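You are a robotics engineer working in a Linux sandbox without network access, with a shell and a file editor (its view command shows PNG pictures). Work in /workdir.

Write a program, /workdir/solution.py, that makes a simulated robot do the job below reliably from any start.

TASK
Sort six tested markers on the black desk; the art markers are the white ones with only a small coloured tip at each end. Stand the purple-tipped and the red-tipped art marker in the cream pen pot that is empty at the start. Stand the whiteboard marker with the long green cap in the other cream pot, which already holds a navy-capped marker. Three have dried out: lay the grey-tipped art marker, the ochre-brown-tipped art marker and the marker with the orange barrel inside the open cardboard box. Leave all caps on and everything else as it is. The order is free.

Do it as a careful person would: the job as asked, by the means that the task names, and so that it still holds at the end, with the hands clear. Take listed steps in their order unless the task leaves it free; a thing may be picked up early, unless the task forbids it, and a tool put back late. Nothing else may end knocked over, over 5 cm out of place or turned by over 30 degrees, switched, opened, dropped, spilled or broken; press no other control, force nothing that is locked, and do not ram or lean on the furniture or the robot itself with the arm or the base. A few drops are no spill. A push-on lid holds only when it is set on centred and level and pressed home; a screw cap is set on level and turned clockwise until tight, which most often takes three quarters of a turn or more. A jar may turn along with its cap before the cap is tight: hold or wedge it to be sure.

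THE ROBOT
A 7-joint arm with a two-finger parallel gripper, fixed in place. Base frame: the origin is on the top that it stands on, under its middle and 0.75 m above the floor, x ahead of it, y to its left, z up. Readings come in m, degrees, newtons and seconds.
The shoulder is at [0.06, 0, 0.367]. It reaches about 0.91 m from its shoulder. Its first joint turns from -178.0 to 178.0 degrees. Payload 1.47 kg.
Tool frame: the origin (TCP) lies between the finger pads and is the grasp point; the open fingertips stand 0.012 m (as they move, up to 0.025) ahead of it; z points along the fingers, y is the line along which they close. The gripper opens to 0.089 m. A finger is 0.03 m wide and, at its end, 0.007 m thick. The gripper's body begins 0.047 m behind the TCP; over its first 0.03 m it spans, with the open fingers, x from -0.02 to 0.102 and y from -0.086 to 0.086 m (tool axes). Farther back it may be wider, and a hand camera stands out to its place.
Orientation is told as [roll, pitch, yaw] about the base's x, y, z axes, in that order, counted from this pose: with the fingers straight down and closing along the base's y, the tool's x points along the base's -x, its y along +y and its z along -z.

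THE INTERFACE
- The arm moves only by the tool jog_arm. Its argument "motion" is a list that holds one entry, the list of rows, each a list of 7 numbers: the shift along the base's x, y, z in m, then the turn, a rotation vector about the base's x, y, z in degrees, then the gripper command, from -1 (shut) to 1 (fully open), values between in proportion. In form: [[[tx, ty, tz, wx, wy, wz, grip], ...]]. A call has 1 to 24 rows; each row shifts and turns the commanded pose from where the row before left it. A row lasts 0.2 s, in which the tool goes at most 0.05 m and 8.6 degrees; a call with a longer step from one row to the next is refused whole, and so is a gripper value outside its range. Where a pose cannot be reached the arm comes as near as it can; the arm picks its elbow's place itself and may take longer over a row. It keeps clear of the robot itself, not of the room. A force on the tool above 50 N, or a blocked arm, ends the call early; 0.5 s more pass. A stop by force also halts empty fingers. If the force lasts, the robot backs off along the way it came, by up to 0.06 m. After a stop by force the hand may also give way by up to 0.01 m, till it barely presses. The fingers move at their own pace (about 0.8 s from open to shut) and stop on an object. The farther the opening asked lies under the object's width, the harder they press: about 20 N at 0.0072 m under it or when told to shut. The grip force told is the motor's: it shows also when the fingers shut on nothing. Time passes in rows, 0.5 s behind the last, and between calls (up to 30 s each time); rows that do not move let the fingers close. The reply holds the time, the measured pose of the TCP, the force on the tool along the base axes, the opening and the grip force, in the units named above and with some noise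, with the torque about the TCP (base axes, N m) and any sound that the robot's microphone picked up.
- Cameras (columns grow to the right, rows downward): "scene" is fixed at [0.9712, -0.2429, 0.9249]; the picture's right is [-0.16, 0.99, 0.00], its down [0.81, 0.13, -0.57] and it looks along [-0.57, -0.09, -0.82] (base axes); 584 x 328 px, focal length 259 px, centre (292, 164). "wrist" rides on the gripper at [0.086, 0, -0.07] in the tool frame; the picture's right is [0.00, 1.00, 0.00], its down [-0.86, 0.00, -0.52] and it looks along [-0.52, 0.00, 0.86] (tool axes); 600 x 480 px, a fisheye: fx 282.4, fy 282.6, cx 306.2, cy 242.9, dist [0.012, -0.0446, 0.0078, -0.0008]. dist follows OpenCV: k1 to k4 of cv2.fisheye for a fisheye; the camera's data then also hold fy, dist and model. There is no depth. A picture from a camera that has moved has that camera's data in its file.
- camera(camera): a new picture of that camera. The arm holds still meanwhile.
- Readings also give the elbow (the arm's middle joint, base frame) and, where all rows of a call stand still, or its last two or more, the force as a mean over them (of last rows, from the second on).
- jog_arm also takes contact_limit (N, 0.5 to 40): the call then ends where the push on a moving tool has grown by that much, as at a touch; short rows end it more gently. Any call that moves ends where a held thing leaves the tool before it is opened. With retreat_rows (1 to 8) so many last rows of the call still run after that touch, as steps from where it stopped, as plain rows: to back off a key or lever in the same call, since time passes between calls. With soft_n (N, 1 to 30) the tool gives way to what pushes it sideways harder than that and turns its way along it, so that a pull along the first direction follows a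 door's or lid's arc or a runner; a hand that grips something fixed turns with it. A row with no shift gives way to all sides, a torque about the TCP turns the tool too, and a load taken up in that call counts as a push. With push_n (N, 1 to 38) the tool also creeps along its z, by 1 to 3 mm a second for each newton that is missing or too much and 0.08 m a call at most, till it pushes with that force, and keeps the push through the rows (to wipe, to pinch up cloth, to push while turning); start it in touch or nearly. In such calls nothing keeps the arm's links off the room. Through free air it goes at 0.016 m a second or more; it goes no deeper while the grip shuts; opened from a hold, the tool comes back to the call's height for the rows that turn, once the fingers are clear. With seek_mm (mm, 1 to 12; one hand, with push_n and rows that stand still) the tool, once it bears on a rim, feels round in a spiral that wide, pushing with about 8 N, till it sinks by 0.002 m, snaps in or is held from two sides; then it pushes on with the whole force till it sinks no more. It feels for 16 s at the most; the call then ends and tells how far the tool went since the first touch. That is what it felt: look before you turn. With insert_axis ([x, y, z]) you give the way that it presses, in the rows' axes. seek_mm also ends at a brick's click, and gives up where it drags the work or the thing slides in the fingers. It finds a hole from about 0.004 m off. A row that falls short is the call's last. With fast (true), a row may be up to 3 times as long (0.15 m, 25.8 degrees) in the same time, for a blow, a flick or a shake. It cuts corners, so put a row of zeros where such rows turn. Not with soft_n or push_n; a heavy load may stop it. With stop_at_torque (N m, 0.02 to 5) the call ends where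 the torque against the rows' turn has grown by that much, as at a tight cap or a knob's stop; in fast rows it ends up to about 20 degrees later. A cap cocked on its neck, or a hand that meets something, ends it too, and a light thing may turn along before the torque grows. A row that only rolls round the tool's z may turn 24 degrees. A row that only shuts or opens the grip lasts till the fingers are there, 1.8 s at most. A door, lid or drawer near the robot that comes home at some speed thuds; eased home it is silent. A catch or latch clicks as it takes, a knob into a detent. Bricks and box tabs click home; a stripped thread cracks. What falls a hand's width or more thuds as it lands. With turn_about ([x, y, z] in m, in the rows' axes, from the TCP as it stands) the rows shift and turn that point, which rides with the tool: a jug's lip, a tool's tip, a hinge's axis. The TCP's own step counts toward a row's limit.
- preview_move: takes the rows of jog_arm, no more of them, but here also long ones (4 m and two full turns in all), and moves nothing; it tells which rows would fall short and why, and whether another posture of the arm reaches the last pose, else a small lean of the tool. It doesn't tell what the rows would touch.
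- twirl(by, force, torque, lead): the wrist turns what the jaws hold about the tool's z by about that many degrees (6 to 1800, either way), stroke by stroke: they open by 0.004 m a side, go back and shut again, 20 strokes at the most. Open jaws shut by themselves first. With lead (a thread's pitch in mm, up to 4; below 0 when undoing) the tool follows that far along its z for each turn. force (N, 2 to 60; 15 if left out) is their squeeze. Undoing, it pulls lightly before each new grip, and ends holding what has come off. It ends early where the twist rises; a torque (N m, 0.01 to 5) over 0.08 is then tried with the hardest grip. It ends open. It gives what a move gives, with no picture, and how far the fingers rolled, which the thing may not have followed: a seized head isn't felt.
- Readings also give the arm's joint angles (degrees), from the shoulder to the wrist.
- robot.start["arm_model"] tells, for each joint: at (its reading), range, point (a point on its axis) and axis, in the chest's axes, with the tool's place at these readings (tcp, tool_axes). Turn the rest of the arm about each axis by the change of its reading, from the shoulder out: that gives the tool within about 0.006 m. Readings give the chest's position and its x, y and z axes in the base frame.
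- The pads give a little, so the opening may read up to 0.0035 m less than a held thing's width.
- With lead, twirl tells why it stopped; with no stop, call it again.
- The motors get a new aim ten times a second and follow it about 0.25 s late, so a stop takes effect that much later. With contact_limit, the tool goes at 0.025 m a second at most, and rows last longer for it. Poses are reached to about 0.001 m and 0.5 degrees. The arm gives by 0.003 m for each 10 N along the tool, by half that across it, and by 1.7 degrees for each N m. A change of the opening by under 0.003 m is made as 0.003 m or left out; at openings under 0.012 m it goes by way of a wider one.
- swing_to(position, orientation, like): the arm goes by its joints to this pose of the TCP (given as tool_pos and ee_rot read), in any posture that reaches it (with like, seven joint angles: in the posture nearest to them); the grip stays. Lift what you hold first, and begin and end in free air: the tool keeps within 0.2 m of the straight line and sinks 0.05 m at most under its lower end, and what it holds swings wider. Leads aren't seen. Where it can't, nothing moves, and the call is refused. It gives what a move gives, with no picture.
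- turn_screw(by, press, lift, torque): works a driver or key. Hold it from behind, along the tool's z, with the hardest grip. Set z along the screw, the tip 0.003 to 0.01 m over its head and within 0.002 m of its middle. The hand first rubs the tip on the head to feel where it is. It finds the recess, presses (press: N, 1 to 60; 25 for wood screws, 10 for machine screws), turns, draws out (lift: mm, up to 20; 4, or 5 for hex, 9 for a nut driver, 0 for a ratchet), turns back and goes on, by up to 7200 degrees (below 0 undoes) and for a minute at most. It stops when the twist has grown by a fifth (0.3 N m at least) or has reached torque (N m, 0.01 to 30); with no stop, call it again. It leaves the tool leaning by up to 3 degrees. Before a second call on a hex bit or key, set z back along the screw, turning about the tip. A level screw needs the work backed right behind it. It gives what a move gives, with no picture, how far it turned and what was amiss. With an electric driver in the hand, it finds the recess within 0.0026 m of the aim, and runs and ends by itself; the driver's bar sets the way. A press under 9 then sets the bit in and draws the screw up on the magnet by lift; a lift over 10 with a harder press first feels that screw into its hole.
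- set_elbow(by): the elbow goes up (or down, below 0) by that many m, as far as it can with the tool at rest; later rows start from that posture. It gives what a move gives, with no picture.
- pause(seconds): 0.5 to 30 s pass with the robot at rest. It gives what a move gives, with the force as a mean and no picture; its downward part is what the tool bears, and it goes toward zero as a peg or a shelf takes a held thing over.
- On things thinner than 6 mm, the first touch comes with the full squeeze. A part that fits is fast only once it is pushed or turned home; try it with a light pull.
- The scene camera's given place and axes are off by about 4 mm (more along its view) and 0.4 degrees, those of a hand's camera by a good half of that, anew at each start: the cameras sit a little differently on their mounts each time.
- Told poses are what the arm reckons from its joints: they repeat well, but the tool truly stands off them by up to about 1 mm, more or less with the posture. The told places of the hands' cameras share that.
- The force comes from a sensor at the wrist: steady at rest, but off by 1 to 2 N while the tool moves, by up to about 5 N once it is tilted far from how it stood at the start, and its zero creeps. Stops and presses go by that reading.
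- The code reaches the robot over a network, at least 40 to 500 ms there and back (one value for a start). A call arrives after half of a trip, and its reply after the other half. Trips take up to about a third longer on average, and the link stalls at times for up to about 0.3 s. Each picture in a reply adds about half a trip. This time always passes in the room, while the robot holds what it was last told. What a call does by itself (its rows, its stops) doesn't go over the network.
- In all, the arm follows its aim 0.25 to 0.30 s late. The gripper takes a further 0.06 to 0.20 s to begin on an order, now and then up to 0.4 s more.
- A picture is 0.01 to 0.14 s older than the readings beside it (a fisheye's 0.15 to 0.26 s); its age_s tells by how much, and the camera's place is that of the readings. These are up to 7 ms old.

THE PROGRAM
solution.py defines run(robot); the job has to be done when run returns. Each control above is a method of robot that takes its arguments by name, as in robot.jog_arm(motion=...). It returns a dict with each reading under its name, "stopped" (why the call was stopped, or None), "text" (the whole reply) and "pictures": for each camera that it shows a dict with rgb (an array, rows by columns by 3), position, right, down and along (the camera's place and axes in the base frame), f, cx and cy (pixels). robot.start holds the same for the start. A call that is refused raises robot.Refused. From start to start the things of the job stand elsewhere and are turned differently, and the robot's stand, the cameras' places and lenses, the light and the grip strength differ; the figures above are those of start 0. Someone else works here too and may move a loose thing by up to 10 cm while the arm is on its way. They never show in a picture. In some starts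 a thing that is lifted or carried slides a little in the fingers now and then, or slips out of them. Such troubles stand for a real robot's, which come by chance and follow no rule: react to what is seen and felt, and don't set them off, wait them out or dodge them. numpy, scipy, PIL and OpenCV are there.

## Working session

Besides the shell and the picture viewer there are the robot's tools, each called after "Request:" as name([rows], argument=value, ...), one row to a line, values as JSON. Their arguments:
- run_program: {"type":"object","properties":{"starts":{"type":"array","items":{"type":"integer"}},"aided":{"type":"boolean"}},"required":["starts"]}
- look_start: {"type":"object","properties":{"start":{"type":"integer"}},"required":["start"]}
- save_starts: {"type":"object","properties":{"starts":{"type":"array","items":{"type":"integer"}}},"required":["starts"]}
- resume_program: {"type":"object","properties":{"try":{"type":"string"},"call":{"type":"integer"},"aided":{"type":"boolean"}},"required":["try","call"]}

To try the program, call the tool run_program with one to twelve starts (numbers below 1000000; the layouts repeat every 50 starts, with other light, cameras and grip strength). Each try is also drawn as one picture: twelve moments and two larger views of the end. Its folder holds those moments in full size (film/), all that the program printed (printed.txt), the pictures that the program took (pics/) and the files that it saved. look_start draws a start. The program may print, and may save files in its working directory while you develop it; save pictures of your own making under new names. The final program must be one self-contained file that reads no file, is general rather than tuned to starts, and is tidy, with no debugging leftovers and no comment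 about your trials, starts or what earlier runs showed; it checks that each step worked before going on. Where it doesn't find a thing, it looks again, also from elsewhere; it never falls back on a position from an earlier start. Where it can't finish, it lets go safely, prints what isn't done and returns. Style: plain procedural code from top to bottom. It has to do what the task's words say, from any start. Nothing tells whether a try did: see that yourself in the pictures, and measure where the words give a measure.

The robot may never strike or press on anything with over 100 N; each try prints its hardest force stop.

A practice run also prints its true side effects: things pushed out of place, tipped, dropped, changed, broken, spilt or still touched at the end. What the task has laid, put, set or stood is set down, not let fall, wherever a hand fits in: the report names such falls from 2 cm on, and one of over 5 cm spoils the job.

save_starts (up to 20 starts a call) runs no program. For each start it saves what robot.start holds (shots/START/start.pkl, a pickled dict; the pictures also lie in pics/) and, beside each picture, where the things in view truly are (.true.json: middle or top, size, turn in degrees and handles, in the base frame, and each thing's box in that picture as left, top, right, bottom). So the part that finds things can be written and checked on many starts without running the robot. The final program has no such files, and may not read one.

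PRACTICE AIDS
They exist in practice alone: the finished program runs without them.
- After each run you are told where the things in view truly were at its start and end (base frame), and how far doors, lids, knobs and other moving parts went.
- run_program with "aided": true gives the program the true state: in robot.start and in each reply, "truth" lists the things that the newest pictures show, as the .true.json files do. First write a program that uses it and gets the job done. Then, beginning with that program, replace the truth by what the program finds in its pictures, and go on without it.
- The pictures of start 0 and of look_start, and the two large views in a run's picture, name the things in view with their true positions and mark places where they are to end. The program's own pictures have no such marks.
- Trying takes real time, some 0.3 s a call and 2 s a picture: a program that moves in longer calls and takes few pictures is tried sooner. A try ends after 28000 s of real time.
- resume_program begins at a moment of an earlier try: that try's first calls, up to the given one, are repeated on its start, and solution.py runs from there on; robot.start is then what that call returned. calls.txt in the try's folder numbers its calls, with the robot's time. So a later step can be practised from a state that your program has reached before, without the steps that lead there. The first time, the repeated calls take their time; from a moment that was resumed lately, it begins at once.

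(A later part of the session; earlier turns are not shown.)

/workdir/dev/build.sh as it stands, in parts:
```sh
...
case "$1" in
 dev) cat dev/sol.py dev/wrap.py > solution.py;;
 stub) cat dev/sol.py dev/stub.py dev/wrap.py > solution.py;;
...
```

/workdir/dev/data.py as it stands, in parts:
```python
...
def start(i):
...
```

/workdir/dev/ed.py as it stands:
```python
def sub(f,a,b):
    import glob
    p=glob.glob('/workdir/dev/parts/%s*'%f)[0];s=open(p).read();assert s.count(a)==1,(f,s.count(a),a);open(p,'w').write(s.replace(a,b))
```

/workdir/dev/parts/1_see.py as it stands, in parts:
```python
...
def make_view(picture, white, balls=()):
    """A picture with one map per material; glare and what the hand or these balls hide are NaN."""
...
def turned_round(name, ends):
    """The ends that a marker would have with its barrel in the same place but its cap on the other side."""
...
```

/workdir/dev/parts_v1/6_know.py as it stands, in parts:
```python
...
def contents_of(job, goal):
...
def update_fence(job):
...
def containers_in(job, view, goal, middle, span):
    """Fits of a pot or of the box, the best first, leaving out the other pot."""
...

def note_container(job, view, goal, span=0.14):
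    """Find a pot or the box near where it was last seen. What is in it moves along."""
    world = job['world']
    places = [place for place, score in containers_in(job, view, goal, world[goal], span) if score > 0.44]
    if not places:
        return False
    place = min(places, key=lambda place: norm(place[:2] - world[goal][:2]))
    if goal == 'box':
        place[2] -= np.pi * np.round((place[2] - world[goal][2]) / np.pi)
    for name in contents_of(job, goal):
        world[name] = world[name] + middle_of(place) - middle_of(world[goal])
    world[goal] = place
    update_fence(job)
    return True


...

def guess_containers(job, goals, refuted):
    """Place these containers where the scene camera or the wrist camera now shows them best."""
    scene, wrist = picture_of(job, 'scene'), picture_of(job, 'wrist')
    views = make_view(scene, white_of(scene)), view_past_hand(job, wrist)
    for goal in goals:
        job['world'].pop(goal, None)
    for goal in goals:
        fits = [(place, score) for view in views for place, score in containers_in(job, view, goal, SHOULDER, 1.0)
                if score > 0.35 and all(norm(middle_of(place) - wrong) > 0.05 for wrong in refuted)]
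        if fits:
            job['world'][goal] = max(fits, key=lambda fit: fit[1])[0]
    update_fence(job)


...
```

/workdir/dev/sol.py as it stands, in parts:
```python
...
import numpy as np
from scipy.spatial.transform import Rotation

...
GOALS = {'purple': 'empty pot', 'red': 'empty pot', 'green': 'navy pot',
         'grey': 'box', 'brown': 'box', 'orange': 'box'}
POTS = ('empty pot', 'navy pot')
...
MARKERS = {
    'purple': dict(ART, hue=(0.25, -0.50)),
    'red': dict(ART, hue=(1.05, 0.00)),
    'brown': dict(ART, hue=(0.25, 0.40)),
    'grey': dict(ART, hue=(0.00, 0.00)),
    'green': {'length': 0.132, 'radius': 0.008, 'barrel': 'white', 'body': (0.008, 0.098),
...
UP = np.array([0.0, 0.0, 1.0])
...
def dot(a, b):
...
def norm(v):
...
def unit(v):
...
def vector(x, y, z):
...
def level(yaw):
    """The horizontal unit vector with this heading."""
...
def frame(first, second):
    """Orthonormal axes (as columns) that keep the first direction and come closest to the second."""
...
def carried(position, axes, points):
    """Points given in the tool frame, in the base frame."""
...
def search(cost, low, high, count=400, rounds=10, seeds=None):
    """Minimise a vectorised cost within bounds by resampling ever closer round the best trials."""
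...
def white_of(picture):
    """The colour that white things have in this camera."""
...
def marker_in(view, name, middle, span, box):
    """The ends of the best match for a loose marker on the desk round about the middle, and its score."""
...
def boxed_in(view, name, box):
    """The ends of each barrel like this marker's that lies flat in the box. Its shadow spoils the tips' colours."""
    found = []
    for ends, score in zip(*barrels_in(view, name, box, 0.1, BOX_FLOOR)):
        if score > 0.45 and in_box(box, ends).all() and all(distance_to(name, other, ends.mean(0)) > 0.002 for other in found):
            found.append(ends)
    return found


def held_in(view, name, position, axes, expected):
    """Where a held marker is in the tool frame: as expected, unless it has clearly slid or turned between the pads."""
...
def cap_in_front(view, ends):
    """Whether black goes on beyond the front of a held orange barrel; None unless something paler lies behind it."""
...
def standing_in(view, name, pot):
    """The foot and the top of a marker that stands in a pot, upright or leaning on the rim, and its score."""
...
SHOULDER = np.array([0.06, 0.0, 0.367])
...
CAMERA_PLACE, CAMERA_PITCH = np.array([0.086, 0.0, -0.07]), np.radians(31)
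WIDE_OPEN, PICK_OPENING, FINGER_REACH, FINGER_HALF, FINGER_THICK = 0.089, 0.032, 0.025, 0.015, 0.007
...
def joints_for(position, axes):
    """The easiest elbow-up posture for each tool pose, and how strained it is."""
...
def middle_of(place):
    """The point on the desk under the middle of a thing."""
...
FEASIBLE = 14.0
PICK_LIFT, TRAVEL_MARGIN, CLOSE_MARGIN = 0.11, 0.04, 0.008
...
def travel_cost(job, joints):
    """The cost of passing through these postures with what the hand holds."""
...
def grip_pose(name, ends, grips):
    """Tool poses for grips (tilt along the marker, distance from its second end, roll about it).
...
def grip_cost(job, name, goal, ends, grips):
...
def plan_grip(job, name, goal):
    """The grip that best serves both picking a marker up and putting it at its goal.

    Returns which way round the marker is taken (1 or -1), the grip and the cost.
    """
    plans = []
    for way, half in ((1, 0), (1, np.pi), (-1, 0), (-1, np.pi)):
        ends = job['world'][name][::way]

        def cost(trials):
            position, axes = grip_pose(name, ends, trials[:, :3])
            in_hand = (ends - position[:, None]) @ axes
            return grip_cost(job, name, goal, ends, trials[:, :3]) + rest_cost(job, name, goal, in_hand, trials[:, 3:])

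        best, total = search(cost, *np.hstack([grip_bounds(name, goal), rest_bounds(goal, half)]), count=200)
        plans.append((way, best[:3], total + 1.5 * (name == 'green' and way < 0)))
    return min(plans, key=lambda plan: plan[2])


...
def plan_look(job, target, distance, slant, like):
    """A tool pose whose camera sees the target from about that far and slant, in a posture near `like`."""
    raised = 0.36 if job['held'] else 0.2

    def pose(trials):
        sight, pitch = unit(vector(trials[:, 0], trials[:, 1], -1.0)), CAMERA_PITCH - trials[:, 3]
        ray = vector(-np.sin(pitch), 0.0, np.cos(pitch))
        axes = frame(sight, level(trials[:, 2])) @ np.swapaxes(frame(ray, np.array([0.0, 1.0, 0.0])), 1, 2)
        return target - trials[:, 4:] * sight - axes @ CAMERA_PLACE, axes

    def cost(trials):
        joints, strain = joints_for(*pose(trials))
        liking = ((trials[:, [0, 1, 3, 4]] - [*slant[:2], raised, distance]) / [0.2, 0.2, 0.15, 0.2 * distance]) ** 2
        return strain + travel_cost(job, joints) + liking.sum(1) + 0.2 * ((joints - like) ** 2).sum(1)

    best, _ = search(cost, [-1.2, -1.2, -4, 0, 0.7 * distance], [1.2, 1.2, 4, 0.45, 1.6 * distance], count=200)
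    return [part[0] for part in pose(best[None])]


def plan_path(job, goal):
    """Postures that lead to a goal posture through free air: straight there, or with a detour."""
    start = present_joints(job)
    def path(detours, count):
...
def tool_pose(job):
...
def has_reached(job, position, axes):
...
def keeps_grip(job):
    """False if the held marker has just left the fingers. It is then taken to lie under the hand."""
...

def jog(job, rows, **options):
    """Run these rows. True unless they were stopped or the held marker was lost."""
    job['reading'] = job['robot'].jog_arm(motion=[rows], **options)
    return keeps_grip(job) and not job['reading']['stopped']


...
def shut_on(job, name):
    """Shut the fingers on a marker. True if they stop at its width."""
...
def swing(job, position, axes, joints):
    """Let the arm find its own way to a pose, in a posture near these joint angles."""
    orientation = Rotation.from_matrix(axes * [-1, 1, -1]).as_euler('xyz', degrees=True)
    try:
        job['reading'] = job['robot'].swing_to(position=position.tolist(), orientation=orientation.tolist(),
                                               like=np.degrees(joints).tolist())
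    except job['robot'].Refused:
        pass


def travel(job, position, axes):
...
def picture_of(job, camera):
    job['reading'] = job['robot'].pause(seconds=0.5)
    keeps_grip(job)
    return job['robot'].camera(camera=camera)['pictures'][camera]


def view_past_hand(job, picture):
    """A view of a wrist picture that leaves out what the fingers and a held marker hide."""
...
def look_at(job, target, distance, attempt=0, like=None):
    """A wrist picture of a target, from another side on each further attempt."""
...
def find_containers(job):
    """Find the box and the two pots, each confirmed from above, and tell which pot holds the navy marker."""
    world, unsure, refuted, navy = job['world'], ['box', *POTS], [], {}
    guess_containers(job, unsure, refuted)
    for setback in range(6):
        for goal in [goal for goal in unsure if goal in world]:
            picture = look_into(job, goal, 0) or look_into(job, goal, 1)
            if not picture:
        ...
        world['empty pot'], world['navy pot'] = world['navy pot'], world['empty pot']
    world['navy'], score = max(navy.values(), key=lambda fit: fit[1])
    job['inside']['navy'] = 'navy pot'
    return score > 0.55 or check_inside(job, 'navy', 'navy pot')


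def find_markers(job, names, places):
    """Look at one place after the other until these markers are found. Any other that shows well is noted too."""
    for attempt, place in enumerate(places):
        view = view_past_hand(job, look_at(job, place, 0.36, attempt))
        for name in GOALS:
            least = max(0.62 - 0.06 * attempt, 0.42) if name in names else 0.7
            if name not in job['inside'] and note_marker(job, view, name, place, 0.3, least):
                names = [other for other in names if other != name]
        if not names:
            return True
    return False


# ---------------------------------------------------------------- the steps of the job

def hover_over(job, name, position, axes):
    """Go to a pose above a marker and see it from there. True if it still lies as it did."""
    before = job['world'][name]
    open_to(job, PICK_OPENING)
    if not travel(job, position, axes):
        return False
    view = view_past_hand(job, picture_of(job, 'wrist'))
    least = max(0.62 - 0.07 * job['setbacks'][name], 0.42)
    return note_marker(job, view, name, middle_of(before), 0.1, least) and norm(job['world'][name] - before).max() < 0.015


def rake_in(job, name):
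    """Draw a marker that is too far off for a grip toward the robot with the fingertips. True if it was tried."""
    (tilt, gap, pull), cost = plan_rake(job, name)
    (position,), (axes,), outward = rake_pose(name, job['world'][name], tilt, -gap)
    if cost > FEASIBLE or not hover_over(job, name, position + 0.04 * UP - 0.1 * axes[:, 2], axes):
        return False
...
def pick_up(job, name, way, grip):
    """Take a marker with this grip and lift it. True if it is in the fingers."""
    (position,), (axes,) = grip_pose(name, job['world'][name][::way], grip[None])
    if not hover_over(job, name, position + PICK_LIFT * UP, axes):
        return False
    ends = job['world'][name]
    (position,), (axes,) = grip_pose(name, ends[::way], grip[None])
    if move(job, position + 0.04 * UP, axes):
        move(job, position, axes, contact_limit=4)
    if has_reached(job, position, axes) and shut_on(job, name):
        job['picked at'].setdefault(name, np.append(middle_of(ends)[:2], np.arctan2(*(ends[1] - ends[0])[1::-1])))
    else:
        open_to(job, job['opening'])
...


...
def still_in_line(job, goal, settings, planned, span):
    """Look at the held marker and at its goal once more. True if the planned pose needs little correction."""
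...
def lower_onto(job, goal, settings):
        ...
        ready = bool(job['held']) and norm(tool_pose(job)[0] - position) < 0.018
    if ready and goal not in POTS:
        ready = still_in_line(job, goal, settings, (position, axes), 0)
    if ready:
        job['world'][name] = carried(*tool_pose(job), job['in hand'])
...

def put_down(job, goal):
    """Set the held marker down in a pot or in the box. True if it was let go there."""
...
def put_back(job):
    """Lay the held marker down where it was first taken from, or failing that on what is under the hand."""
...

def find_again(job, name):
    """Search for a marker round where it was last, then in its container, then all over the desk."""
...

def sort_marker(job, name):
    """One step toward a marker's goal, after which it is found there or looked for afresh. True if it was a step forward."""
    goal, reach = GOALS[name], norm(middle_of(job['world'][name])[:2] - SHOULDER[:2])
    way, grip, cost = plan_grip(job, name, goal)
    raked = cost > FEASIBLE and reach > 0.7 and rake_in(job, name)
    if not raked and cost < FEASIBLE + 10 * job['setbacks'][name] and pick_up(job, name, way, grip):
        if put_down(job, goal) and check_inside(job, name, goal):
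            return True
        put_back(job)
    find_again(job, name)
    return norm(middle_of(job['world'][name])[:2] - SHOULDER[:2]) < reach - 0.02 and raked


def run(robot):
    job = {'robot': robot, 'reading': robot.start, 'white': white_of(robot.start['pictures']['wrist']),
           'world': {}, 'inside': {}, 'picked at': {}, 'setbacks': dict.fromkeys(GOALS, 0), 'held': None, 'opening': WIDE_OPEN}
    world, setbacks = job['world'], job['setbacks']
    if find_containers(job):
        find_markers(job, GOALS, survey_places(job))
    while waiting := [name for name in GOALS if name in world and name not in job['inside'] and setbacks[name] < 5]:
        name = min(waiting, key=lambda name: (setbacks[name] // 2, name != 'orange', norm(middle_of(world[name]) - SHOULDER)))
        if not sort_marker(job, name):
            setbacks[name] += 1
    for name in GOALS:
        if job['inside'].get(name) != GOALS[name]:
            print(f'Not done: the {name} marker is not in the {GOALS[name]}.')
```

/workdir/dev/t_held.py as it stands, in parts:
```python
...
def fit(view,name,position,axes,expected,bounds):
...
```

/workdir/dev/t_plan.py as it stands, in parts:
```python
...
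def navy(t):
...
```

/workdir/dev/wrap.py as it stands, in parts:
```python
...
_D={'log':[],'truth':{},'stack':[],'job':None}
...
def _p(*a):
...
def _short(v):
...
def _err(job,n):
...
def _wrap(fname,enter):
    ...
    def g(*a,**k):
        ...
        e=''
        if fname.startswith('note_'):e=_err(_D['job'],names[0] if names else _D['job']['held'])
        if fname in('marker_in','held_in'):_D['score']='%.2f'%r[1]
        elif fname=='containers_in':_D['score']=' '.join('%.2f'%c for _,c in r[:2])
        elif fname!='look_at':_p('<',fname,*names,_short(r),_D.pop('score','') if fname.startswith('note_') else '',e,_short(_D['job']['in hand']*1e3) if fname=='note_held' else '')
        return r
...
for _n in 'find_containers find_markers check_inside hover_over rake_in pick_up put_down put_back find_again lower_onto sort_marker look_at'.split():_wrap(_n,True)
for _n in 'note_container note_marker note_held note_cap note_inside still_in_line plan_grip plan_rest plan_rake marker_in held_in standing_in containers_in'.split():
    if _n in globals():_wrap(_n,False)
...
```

View /workdir/view/a.png

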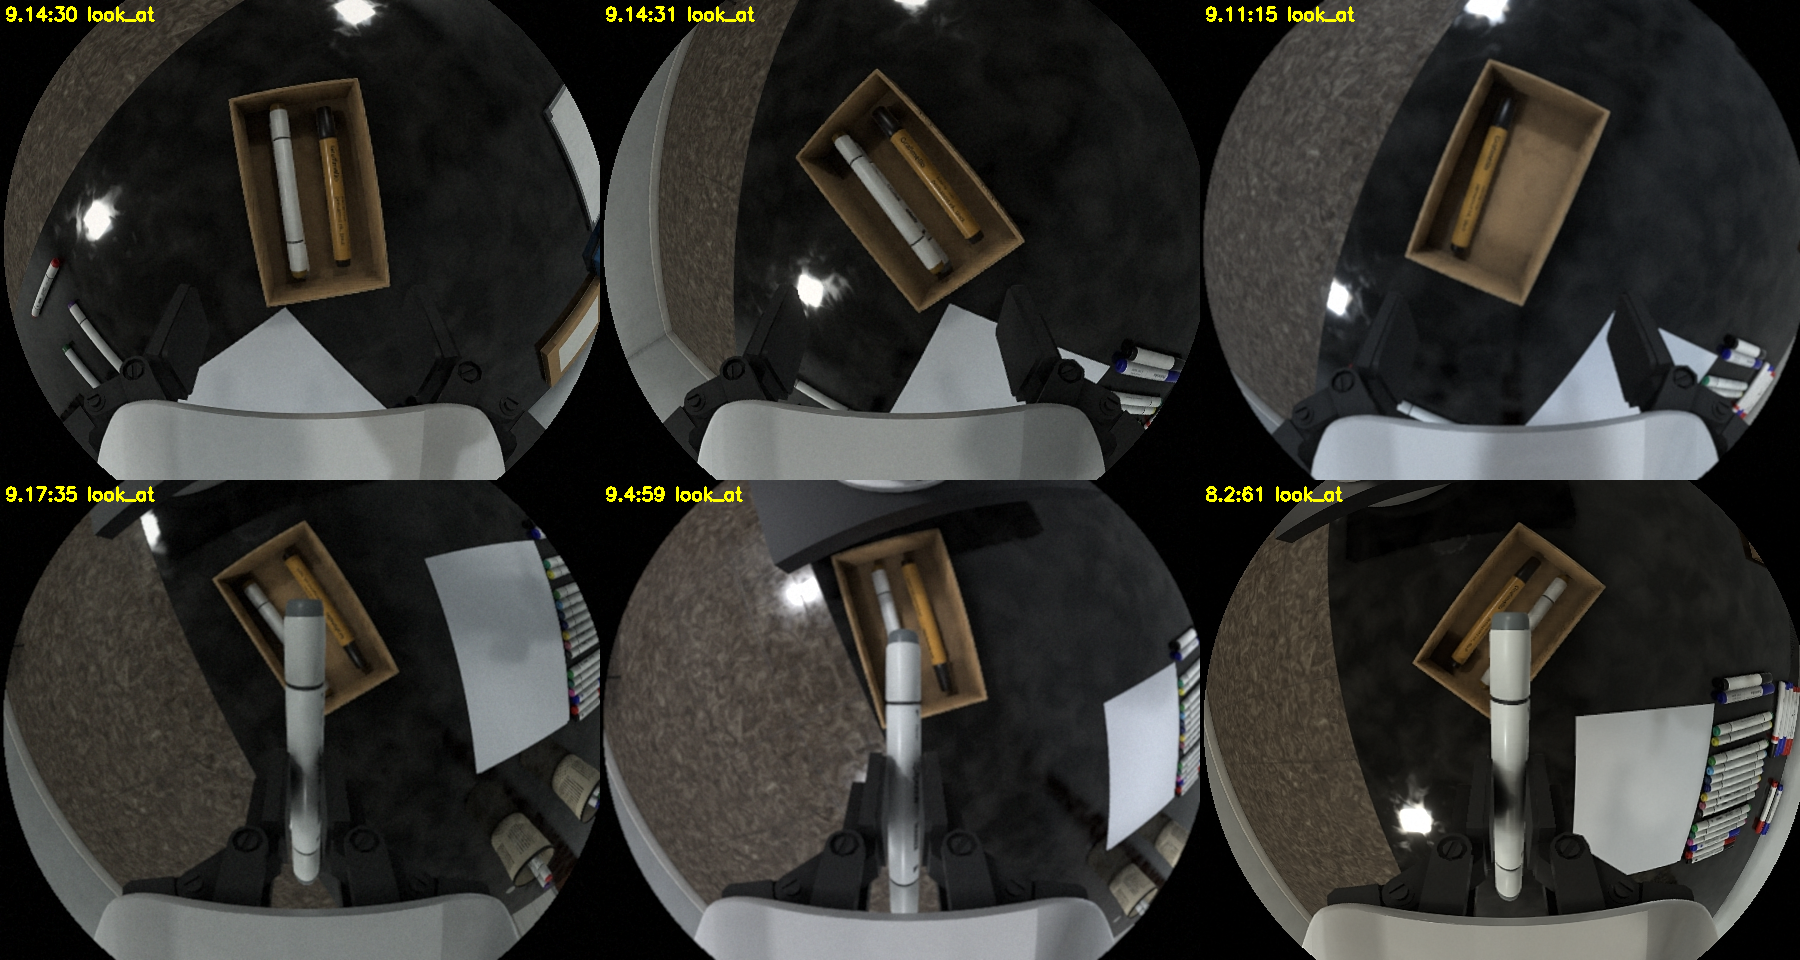

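```bash
cd /workdir && python - <<'E'
import sys;sys.path.insert(0,'dev')
from ed import sub
sub('0',"from scipy.spatial.transform","from scipy.optimize import linear_sum_assignment\nfrom scipy.spatial.transform")
sub('2',"if score > 0.45 and in_box","if score > 0.55 and in_box")
s=open('dev/parts/6_know.py').read()
a=s.index('def note_container(');b=s.index('def guess_containers(')
new='''def note_container(job, view, goal, least=0.44):
    """Find a pot or the box near where it was last seen. What is in it moves along."""
    world = job['world']
    places = [place for place, score in containers_in(job, view, goal, world[goal], 0.14) if score > least]
    if not places:
        return False
    place = places[0] if goal == 'box' else min(places, key=lambda place: norm(place - world[goal]))
    turn = np.eye(3)
    if goal == 'box':
        place[2] -= np.pi * np.round((place[2] - world[goal][2]) / np.pi)
        turn = Rotation.from_rotvec((place[2] - world[goal][2]) * UP).as_matrix()
    for name in contents_of(job, goal):
        world[name] = carried(middle_of(place), turn, world[name] - middle_of(world[goal]))
    world[goal] = place
    update_fence(job)
    return True


def note_marker(job, view, name, middle, span, least):
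    """Find a marker that lies round about the middle, with at least this score."""
    ends, score = marker_in(view, name, middle, span, job['world']['box'])
    if score < least:
        return False
    if name != 'green' and name in job['world'] and dot(*np.diff([ends, job['world'][name]], axis=1)[:, 0]) < 0:
        ends = turned_round(name, ends)
    job['world'][name] = ends
    update_fence(job)
    return True


def note_held(job, picture):
    """Follow the held marker if it has slid or turned in the fingers."""
    job['in hand'] = held_in(make_view(picture, job['white']), job['held'], *tool_pose(job), job['in hand'])


def note_cap(job, picture):
    """Tell at which end the held orange marker has its black cap, which hardly shows against the desk."""
    in_front = cap_in_front(make_view(picture, job['white']), carried(*tool_pose(job), job['in hand']))
    if in_front is not None and in_front != (job['in hand'][1, 0] > job['in hand'][0, 0]):
        job['in hand'] = turned_round('orange', job['in hand'])
    return in_front is not None


def note_contents(job, view, goal, names):
    """Find those of these markers that stand in a pot or lie flat in the box."""
    world, seen = job['world'], {}
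    if goal in POTS:
        fits = {name: standing_in(view, name, world[goal]) for name in names}
        seen = {name: ends for name, (ends, score) in fits.items() if score > 0.55}
    else:
        for barrel in {MARKERS[name]['barrel'] for name in names}:
            alike = [name for name in names if MARKERS[name]['barrel'] == barrel]
            found = boxed_in(view, alike[0], world[goal])
            gaps = [[norm(middle_of(ends) - middle_of(world[name])) for ends in found] for name in alike]
            seen.update({alike[row]: found[column] for row, column in zip(*linear_sum_assignment(gaps))})
    world.update(seen)
    job['inside'].update(dict.fromkeys(seen, goal))


def look_into(job, goal, attempt, like=None, newcomers=()):
    """A picture of a pot or the box from above, in which it has been found; else None."""
    for _ in range(2):
        before = middle_of(job['world'][goal])
        picture = look_at(job, before + (0.1 if goal in POTS else 0.02) * UP, 0.3 if job['held'] else 0.24, attempt, like)
        if job['held']:
            note_held(job, picture)
        view = view_past_hand(job, picture)
        if not note_container(job, view, goal):
            return None
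        if norm(middle_of(job['world'][goal]) - before) < 0.03:
            break
    note_contents(job, view, goal, [*contents_of(job, goal), *newcomers])
    return picture


def check_inside(job, name, goal):
    """Look into a pot or the box, from other sides if need be. True if the marker is in it."""
    return any(look_into(job, goal, attempt, newcomers=[name]) and name in job['inside'] for attempt in range(3))


'''
open('dev/parts/6_know.py','w').write(s[:a]+new+s[b:])
sub('4','''    """A tool pose whose camera sees the target from about that far and slant, in a posture near `like`."""
    raised = 0.36 if job['held'] else 0.2

    def pose(trials):
        sight, pitch = unit(vector(trials[:, 0], trials[:, 1], -1.0)), CAMERA_PITCH - trials[:, 3]
        ray = vector(-np.sin(pitch), 0.0, np.cos(pitch))
        axes = frame(sight, level(trials[:, 2])) @ np.swapaxes(frame(ray, np.array([0.0, 1.0, 0.0])), 1, 2)
        return target - trials[:, 4:] * sight - axes @ CAMERA_PLACE, axes

    def cost(trials):
        joints, strain = joints_for(*pose(trials))
        liking = ((trials[:, [0, 1, 3, 4]] - [*slant[:2], raised, distance]) / [0.2, 0.2, 0.15, 0.2 * distance]) ** 2
        return strain + travel_cost(job, joints) + liking.sum(1) + 0.2 * ((joints - like) ** 2).sum(1)

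    best, _ = search(cost, [-1.2, -1.2, -4, 0, 0.7 * distance], [1.2, 1.2, 4, 0.45, 1.6 * distance], count=200)
''','''    """A tool pose whose camera sees the target from about that far and slant, in a posture near `like`.

    The target shows beside a held marker, but behind the orange one, whose cap is told against it.
    """
    raised = 0.36 if job['held'] else 0.2
    aside = {None: 0.0, 'orange': 0.0}.get(job['held'], 0.32)

    def pose(trials):
        sight, pitch = unit(vector(trials[:, 0], trials[:, 1], -1.0)), CAMERA_PITCH - trials[:, 3]
        ray = unit(vector(-np.sin(pitch), aside * np.sign(trials[:, 5]), np.cos(pitch)))
        axes = frame(sight, level(trials[:, 2])) @ np.swapaxes(frame(ray, np.array([0.0, 1.0, 0.0])), 1, 2)
        return target - trials[:, 4:5] * sight - axes @ CAMERA_PLACE, axes

    def cost(trials):
        joints, strain = joints_for(*pose(trials))
        liking = ((trials[:, [0, 1, 3, 4]] - [*slant[:2], raised, distance]) / [0.2, 0.2, 0.15, 0.2 * distance]) ** 2
        return strain + travel_cost(job, joints) + liking.sum(1) + 0.2 * ((joints - like) ** 2).sum(1)

    best, _ = search(cost, [-1.2, -1.2, -4, 0, 0.7 * distance, -1], [1.2, 1.2, 4, 0.45, 1.6 * distance, 1], count=200)
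''')
sub('5','''    job['reading'] = job['robot'].jog_arm(motion=[rows], **options)
    return keeps_grip(job) and not job['reading']['stopped']
''','''    return order(job, 'jog_arm', motion=[rows], **options)
''')
sub('5','''def jog(job, rows, **options):
    """Run these rows. True unless they were stopped or the held marker was lost."""
''','''def order(job, control, **arguments):
    """Use one of the robot's controls. True unless it was refused or stopped, or the held marker was lost."""
    try:
        job['reading'] = getattr(job['robot'], control)(**arguments)
    except job['robot'].Refused:
        return False
    return keeps_grip(job) and not job['reading']['stopped']


def jog(job, rows, **options):
''')
sub('5','''    try:
        job['reading'] = job['robot'].swing_to(position=position.tolist(), orientation=orientation.tolist(),
                                               like=np.degrees(joints).tolist())
    except job['robot'].Refused:
        pass
''','''    order(job, 'swing_to', position=position.tolist(), orientation=orientation.tolist(), like=np.degrees(joints).tolist())
''')
sub('5','''    job['reading'] = job['robot'].pause(seconds=0.5)
    keeps_grip(job)
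''','''    order(job, 'pause', seconds=0.5)
''')
E
grep -n "span\|still_in_line" dev/parts/7_job.py; grep -n -B2 -A3 "REFUSED" runs/009_start*/trace.txt | grep REFUSED | cut -c1-330 | head -12
```

```text
52:def still_in_line(job, goal, settings, planned, span):
58:    if span and goal != 'desk' and not note_container(job, view_past_hand(job, picture), goal, span):
68:    if not travel(job, position + rise, axes) or not still_in_line(job, goal, settings, planned, 0):
71:    ready = move(job, position + 0.68 * rise, axes, contact_limit=3) and still_in_line(job, goal, settings, planned, 0.03)
78:        ready = still_in_line(job, goal, settings, (position, axes), 0)
runs/009_start0/trace.txt:5:  6   2.9    REFUSED jog_arm row 1 steps farther than a row can; nothing moved
runs/009_start11/trace.txt:346:205 337.3     REFUSED swing_to it found no way there; nothing moved
runs/009_start3/trace.txt:58: 36  56.2     REFUSED swing_to it found no way there; nothing moved
runs/009_start3/trace.txt:66: 40  58.0     REFUSED swing_to it found no way there; nothing moved
runs/009_start3/trace.txt:70: 43  66.6     REFUSED swing_to it found no way there; nothing moved
runs/009_start3/trace.txt:77: 47  68.2     REFUSED swing_to it found no way there; nothing moved
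runs/009_start3/trace.txt:80: 49  68.2     REFUSED jog_arm row 1 steps farther than a row can; nothing moved
runs/009_start4/trace.txt:126: 81 112.8     REFUSED swing_to it found no way there; nothing moved
runs/009_start4/trace.txt:594:354 624.6     REFUSED swing_to it found no way there; nothing moved
runs/009_start4/trace.txt:627:375 662.1     REFUSED swing_to it found no way there; nothing moved
runs/009_start5/trace.txt:5:  6   2.7    REFUSED jog_arm row 1 steps farther than a row can; nothing moved
```

```bash
cd /workdir && python - <<'E'
import sys;sys.path.insert(0,'dev')
from ed import sub
s=open('dev/parts/6_know.py').read()
a=s.index('def note_marker(');b=s.index('def note_held(')
s=s[:a]+'''def note_marker(job, view, name, middle, span, least, moved=np.inf):
    """Find a marker that lies round about the middle, with at least this score and not moved any farther."""
    ends, score = marker_in(view, name, middle, span, job['world']['box'])
    before = job['world'].get(name, ends)
    if score < least or norm(middle_of(ends) - middle_of(before)) > moved:
        return False
    if name != 'green' and dot(ends[1] - ends[0], before[1] - before[0]) < 0:
        ends = turned_round(name, ends)
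    job['world'][name] = ends
    job['loose'].add(name)
    update_fence(job)
    return True


def note_markers(job, view, names, middle, span, least):
    """Look for these markers in a view and follow any other that shows well. Returns those not found."""
    for name in job['loose'] - set(names):
        note_marker(job, view, name, middle, span, 0.7, 0.13)
    return [name for name in names if not note_marker(job, view, name, middle, span, least)]


'''+s[b:]
a=s.index('def find_markers(')
s=s[:a]+'''def find_markers(job, names, places):
    """Look at one place after the other until these markers are found. True if they all are."""
    for attempt, place in enumerate(places):
        view = view_past_hand(job, look_at(job, place, 0.36, attempt))
        names = note_markers(job, view, names, place, 0.3, max(0.66 - 0.04 * attempt, 0.45))
        if not names:
            return True
    return False


def survey_places(job):
    """Places at which to look for markers: between the empty pot and the box, and where others have lain."""
    world = job['world']
    pot, box = middle_of(world['empty pot']), middle_of(world['box'])
    for share in (0.4, 0.15, 0.6, 0.3, 0.85):
        yield pot + share * (box - pot)
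        known = [world[name] for name in job['loose']] + list(job['picked at'].values())
        if known:
            yield np.mean([middle_of(place) for place in known], 0)


def find_again(job, name):
    """Search for a marker round where it was last, then in its container, then all over the desk."""
    job['loose'].discard(name)
    if name in job['world']:
        if find_markers(job, [name], [middle_of(job['world'][name])] * 3) or check_inside(job, name, GOALS[name]):
            return True
    return find_markers(job, [name], survey_places(job))


'''
open('dev/parts/6_know.py','w').write(s)

s=open('dev/parts/7_job.py').read()
a=s.index('def find_again(')
s=s[:a]+'''def sort_marker(job, name):
    """Take a marker from the desk to its goal, after drawing it nearer if need be. True if it is then seen there."""
    goal, world, setbacks = GOALS[name], job['world'], job['setbacks'][name]
    way, grip, cost = plan_grip(job, name, goal)
    if cost > FEASIBLE / (1 + setbacks) and norm((middle_of(world[name]) - SHOULDER)[:2]) > 0.72 and rake_in(job, name):
        if not find_markers(job, [name], [middle_of(world[name])] * 2):
            return False
        way, grip, cost = plan_grip(job, name, goal)
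    if cost > FEASIBLE + 5 * setbacks or not pick_up(job, name, way, grip):
        return False
    if put_down(job, goal):
        return check_inside(job, name, goal)
    put_back(job)
    return False


def next_marker(job):
    """The marker to sort next: the nearest, but the orange one first and any that gave trouble last."""
    def rank(name):
        distance = norm(middle_of(job['world'][name]) - SHOULDER) if name in job['loose'] else np.inf
        return job['setbacks'][name] // 2, name != 'orange', distance

    return min((name for name in GOALS if name not in job['inside'] and job['setbacks'][name] < 7), key=rank, default=None)


def run(robot):
    job = {'robot': robot, 'reading': robot.start, 'white': white_of(robot.start['pictures']['wrist']),
           'world': {}, 'loose': set(), 'inside': {}, 'picked at': {}, 'setbacks': dict.fromkeys(GOALS, 0),
           'held': None, 'opening': WIDE_OPEN}
    if find_containers(job):
        find_markers(job, GOALS, survey_places(job))
        while name := next_marker(job):
            if name not in job['loose'] or not sort_marker(job, name):
                job['setbacks'][name] += 1 if find_again(job, name) else 3
    for name in GOALS:
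        if name not in job['inside']:
            print(f'Not done: the {name} marker was not seen in the {GOALS[name]}.')
'''
open('dev/parts/7_job.py','w').write(s)
sub('7','''    least = max(0.62 - 0.07 * job['setbacks'][name], 0.42)
    return note_marker(job, view, name, middle_of(before), 0.1, least) and norm(job['world'][name] - before).max() < 0.015
''','''    missing = note_markers(job, view, [name], middle_of(before), 0.14, max(0.62 - 0.06 * job['setbacks'][name], 0.45))
    return not missing and norm(job['world'][name] - before).max() < 0.015
''')
sub('7','''    (position,), (axes,) = grip_pose(name, job['world'][name][::way], grip[None])
    if not hover_over(job, name, position + PICK_LIFT * UP, axes):
        return False
    ends = job['world'][name]
''','''    ends = job['world'][name]
    (position,), (axes,) = grip_pose(name, ends[::way], grip[None])
    planned = grip_cost(job, name, GOALS[name], ends[::way], grip[None])
    if not hover_over(job, name, position + PICK_LIFT * UP, axes):
        return False
    ends = job['world'][name]
    if grip_cost(job, name, GOALS[name], ends[::way], grip[None]) > planned + FEASIBLE / 2:
        return False
''')
sub('7','''    if has_reached(job, position, axes) and shut_on(job, name):
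''','''    if has_reached(job, position, axes) and shut_on(job, name):
        job['loose'].discard(name)
''')
sub('7','''def still_in_line(job, goal, settings, planned, span):
    """Look at the held marker and at its goal once more. True if the planned pose needs little correction."""
''','''def still_in_line(job, goal, settings, planned, goal_in_view):
    """Look at the held marker, and at its goal if that is in view. True if the planned pose needs little correction."""
''')
sub('7',"    if span and goal != 'desk' and not note_container(job, view_past_hand(job, picture), goal, span):",
"    if goal_in_view and not note_container(job, view_past_hand(job, picture), goal, 0.44 if goal in POTS else 0.33):")
sub('7',"still_in_line(job, goal, settings, planned, 0):","still_in_line(job, goal, settings, planned, False):")
sub('7',"still_in_line(job, goal, settings, planned, 0.03)","still_in_line(job, goal, settings, planned, goal != 'desk')")
sub('7','''    if ready and goal not in POTS:
        ready = still_in_line(job, goal, settings, (position, axes), 0)
''','')
sub('6','''    world['navy'], score = max(navy.values(), key=lambda fit: fit[1])
    job['inside']['navy'] = 'navy pot'
    return score > 0.55 or check_inside(job, 'navy', 'navy pot')
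''','''    world['navy'], score = max(navy.values(), key=lambda fit: fit[1])
    if score > 0.55:
        job['inside']['navy'] = 'navy pot'
    return score > 0.55 or check_inside(job, 'navy', 'navy pot')
''')
s=open('dev/wrap.py').read()
s=s.replace("note_cap note_inside still_in_line","note_cap note_contents still_in_line")
s=s.replace("""        if fname.startswith('note_'):e=_err(_D['job'],names[0] if names else _D['job']['held'])
""","""        if fname=='note_contents':e=' '.join(n+(' '+_err(_D['job'],n) if n in _D['job']['inside'] else ' NOT SEEN') for n in a[3])
        elif fname.startswith('note_'):e=_err(_D['job'],names[0] if names else _D['job']['held'])
        if fname=='held_in' and r is not a[4]:_p('SLID',_short(a[4]*1e3),_short(r*1e3))
""")
s=s.replace("if fname in('marker_in','held_in'):","if fname=='held_in':pass\n        elif fname=='marker_in':")
s=s.replace("elif fname!='look_at':","elif fname=='note_marker' and not r and len(a)>6:pass\n        elif fname!='look_at':")
s=s.replace(",_short(_D['job']['in hand']*1e3) if fname=='note_held' else '')",")")
open('dev/wrap.py','w').write(s)
E
sh dev/build.sh dev; python -c "import ast;ast.parse(open('solution.py').read())"; python -m pyflakes dev/sol.py 2>&1 | head
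cat > dev/sum.sh <<'E'
# sh dev/sum.sh RUN : one-screen summary of the traces
for d in /workdir/runs/$(printf %03d $1)_start*; do
echo "== $(basename $d) $(tail -1 $d/trace.txt | awk '{print $1" calls "$2" s"}') $(cat $d/printed.txt | tr '\n' ' ' | cut -c1-${2:-300})"
grep -E "MOVED|REFUSED|OFF|SLID|SOUND|PREVIEW|STOP|NOT SEEN|< (sort_marker|pick_up|hover_over|lower_onto|put_down|check_inside|find_again|find_markers|note_container).* False|> (put_back|find_again)" $d/trace.txt | sed 's/  */ /g;s/\. / /g;s/\.\]/]/g' | cut -c1-170 | head -${3:-14}
done
E
```

```text
python3.13: No module named pyflakes
```

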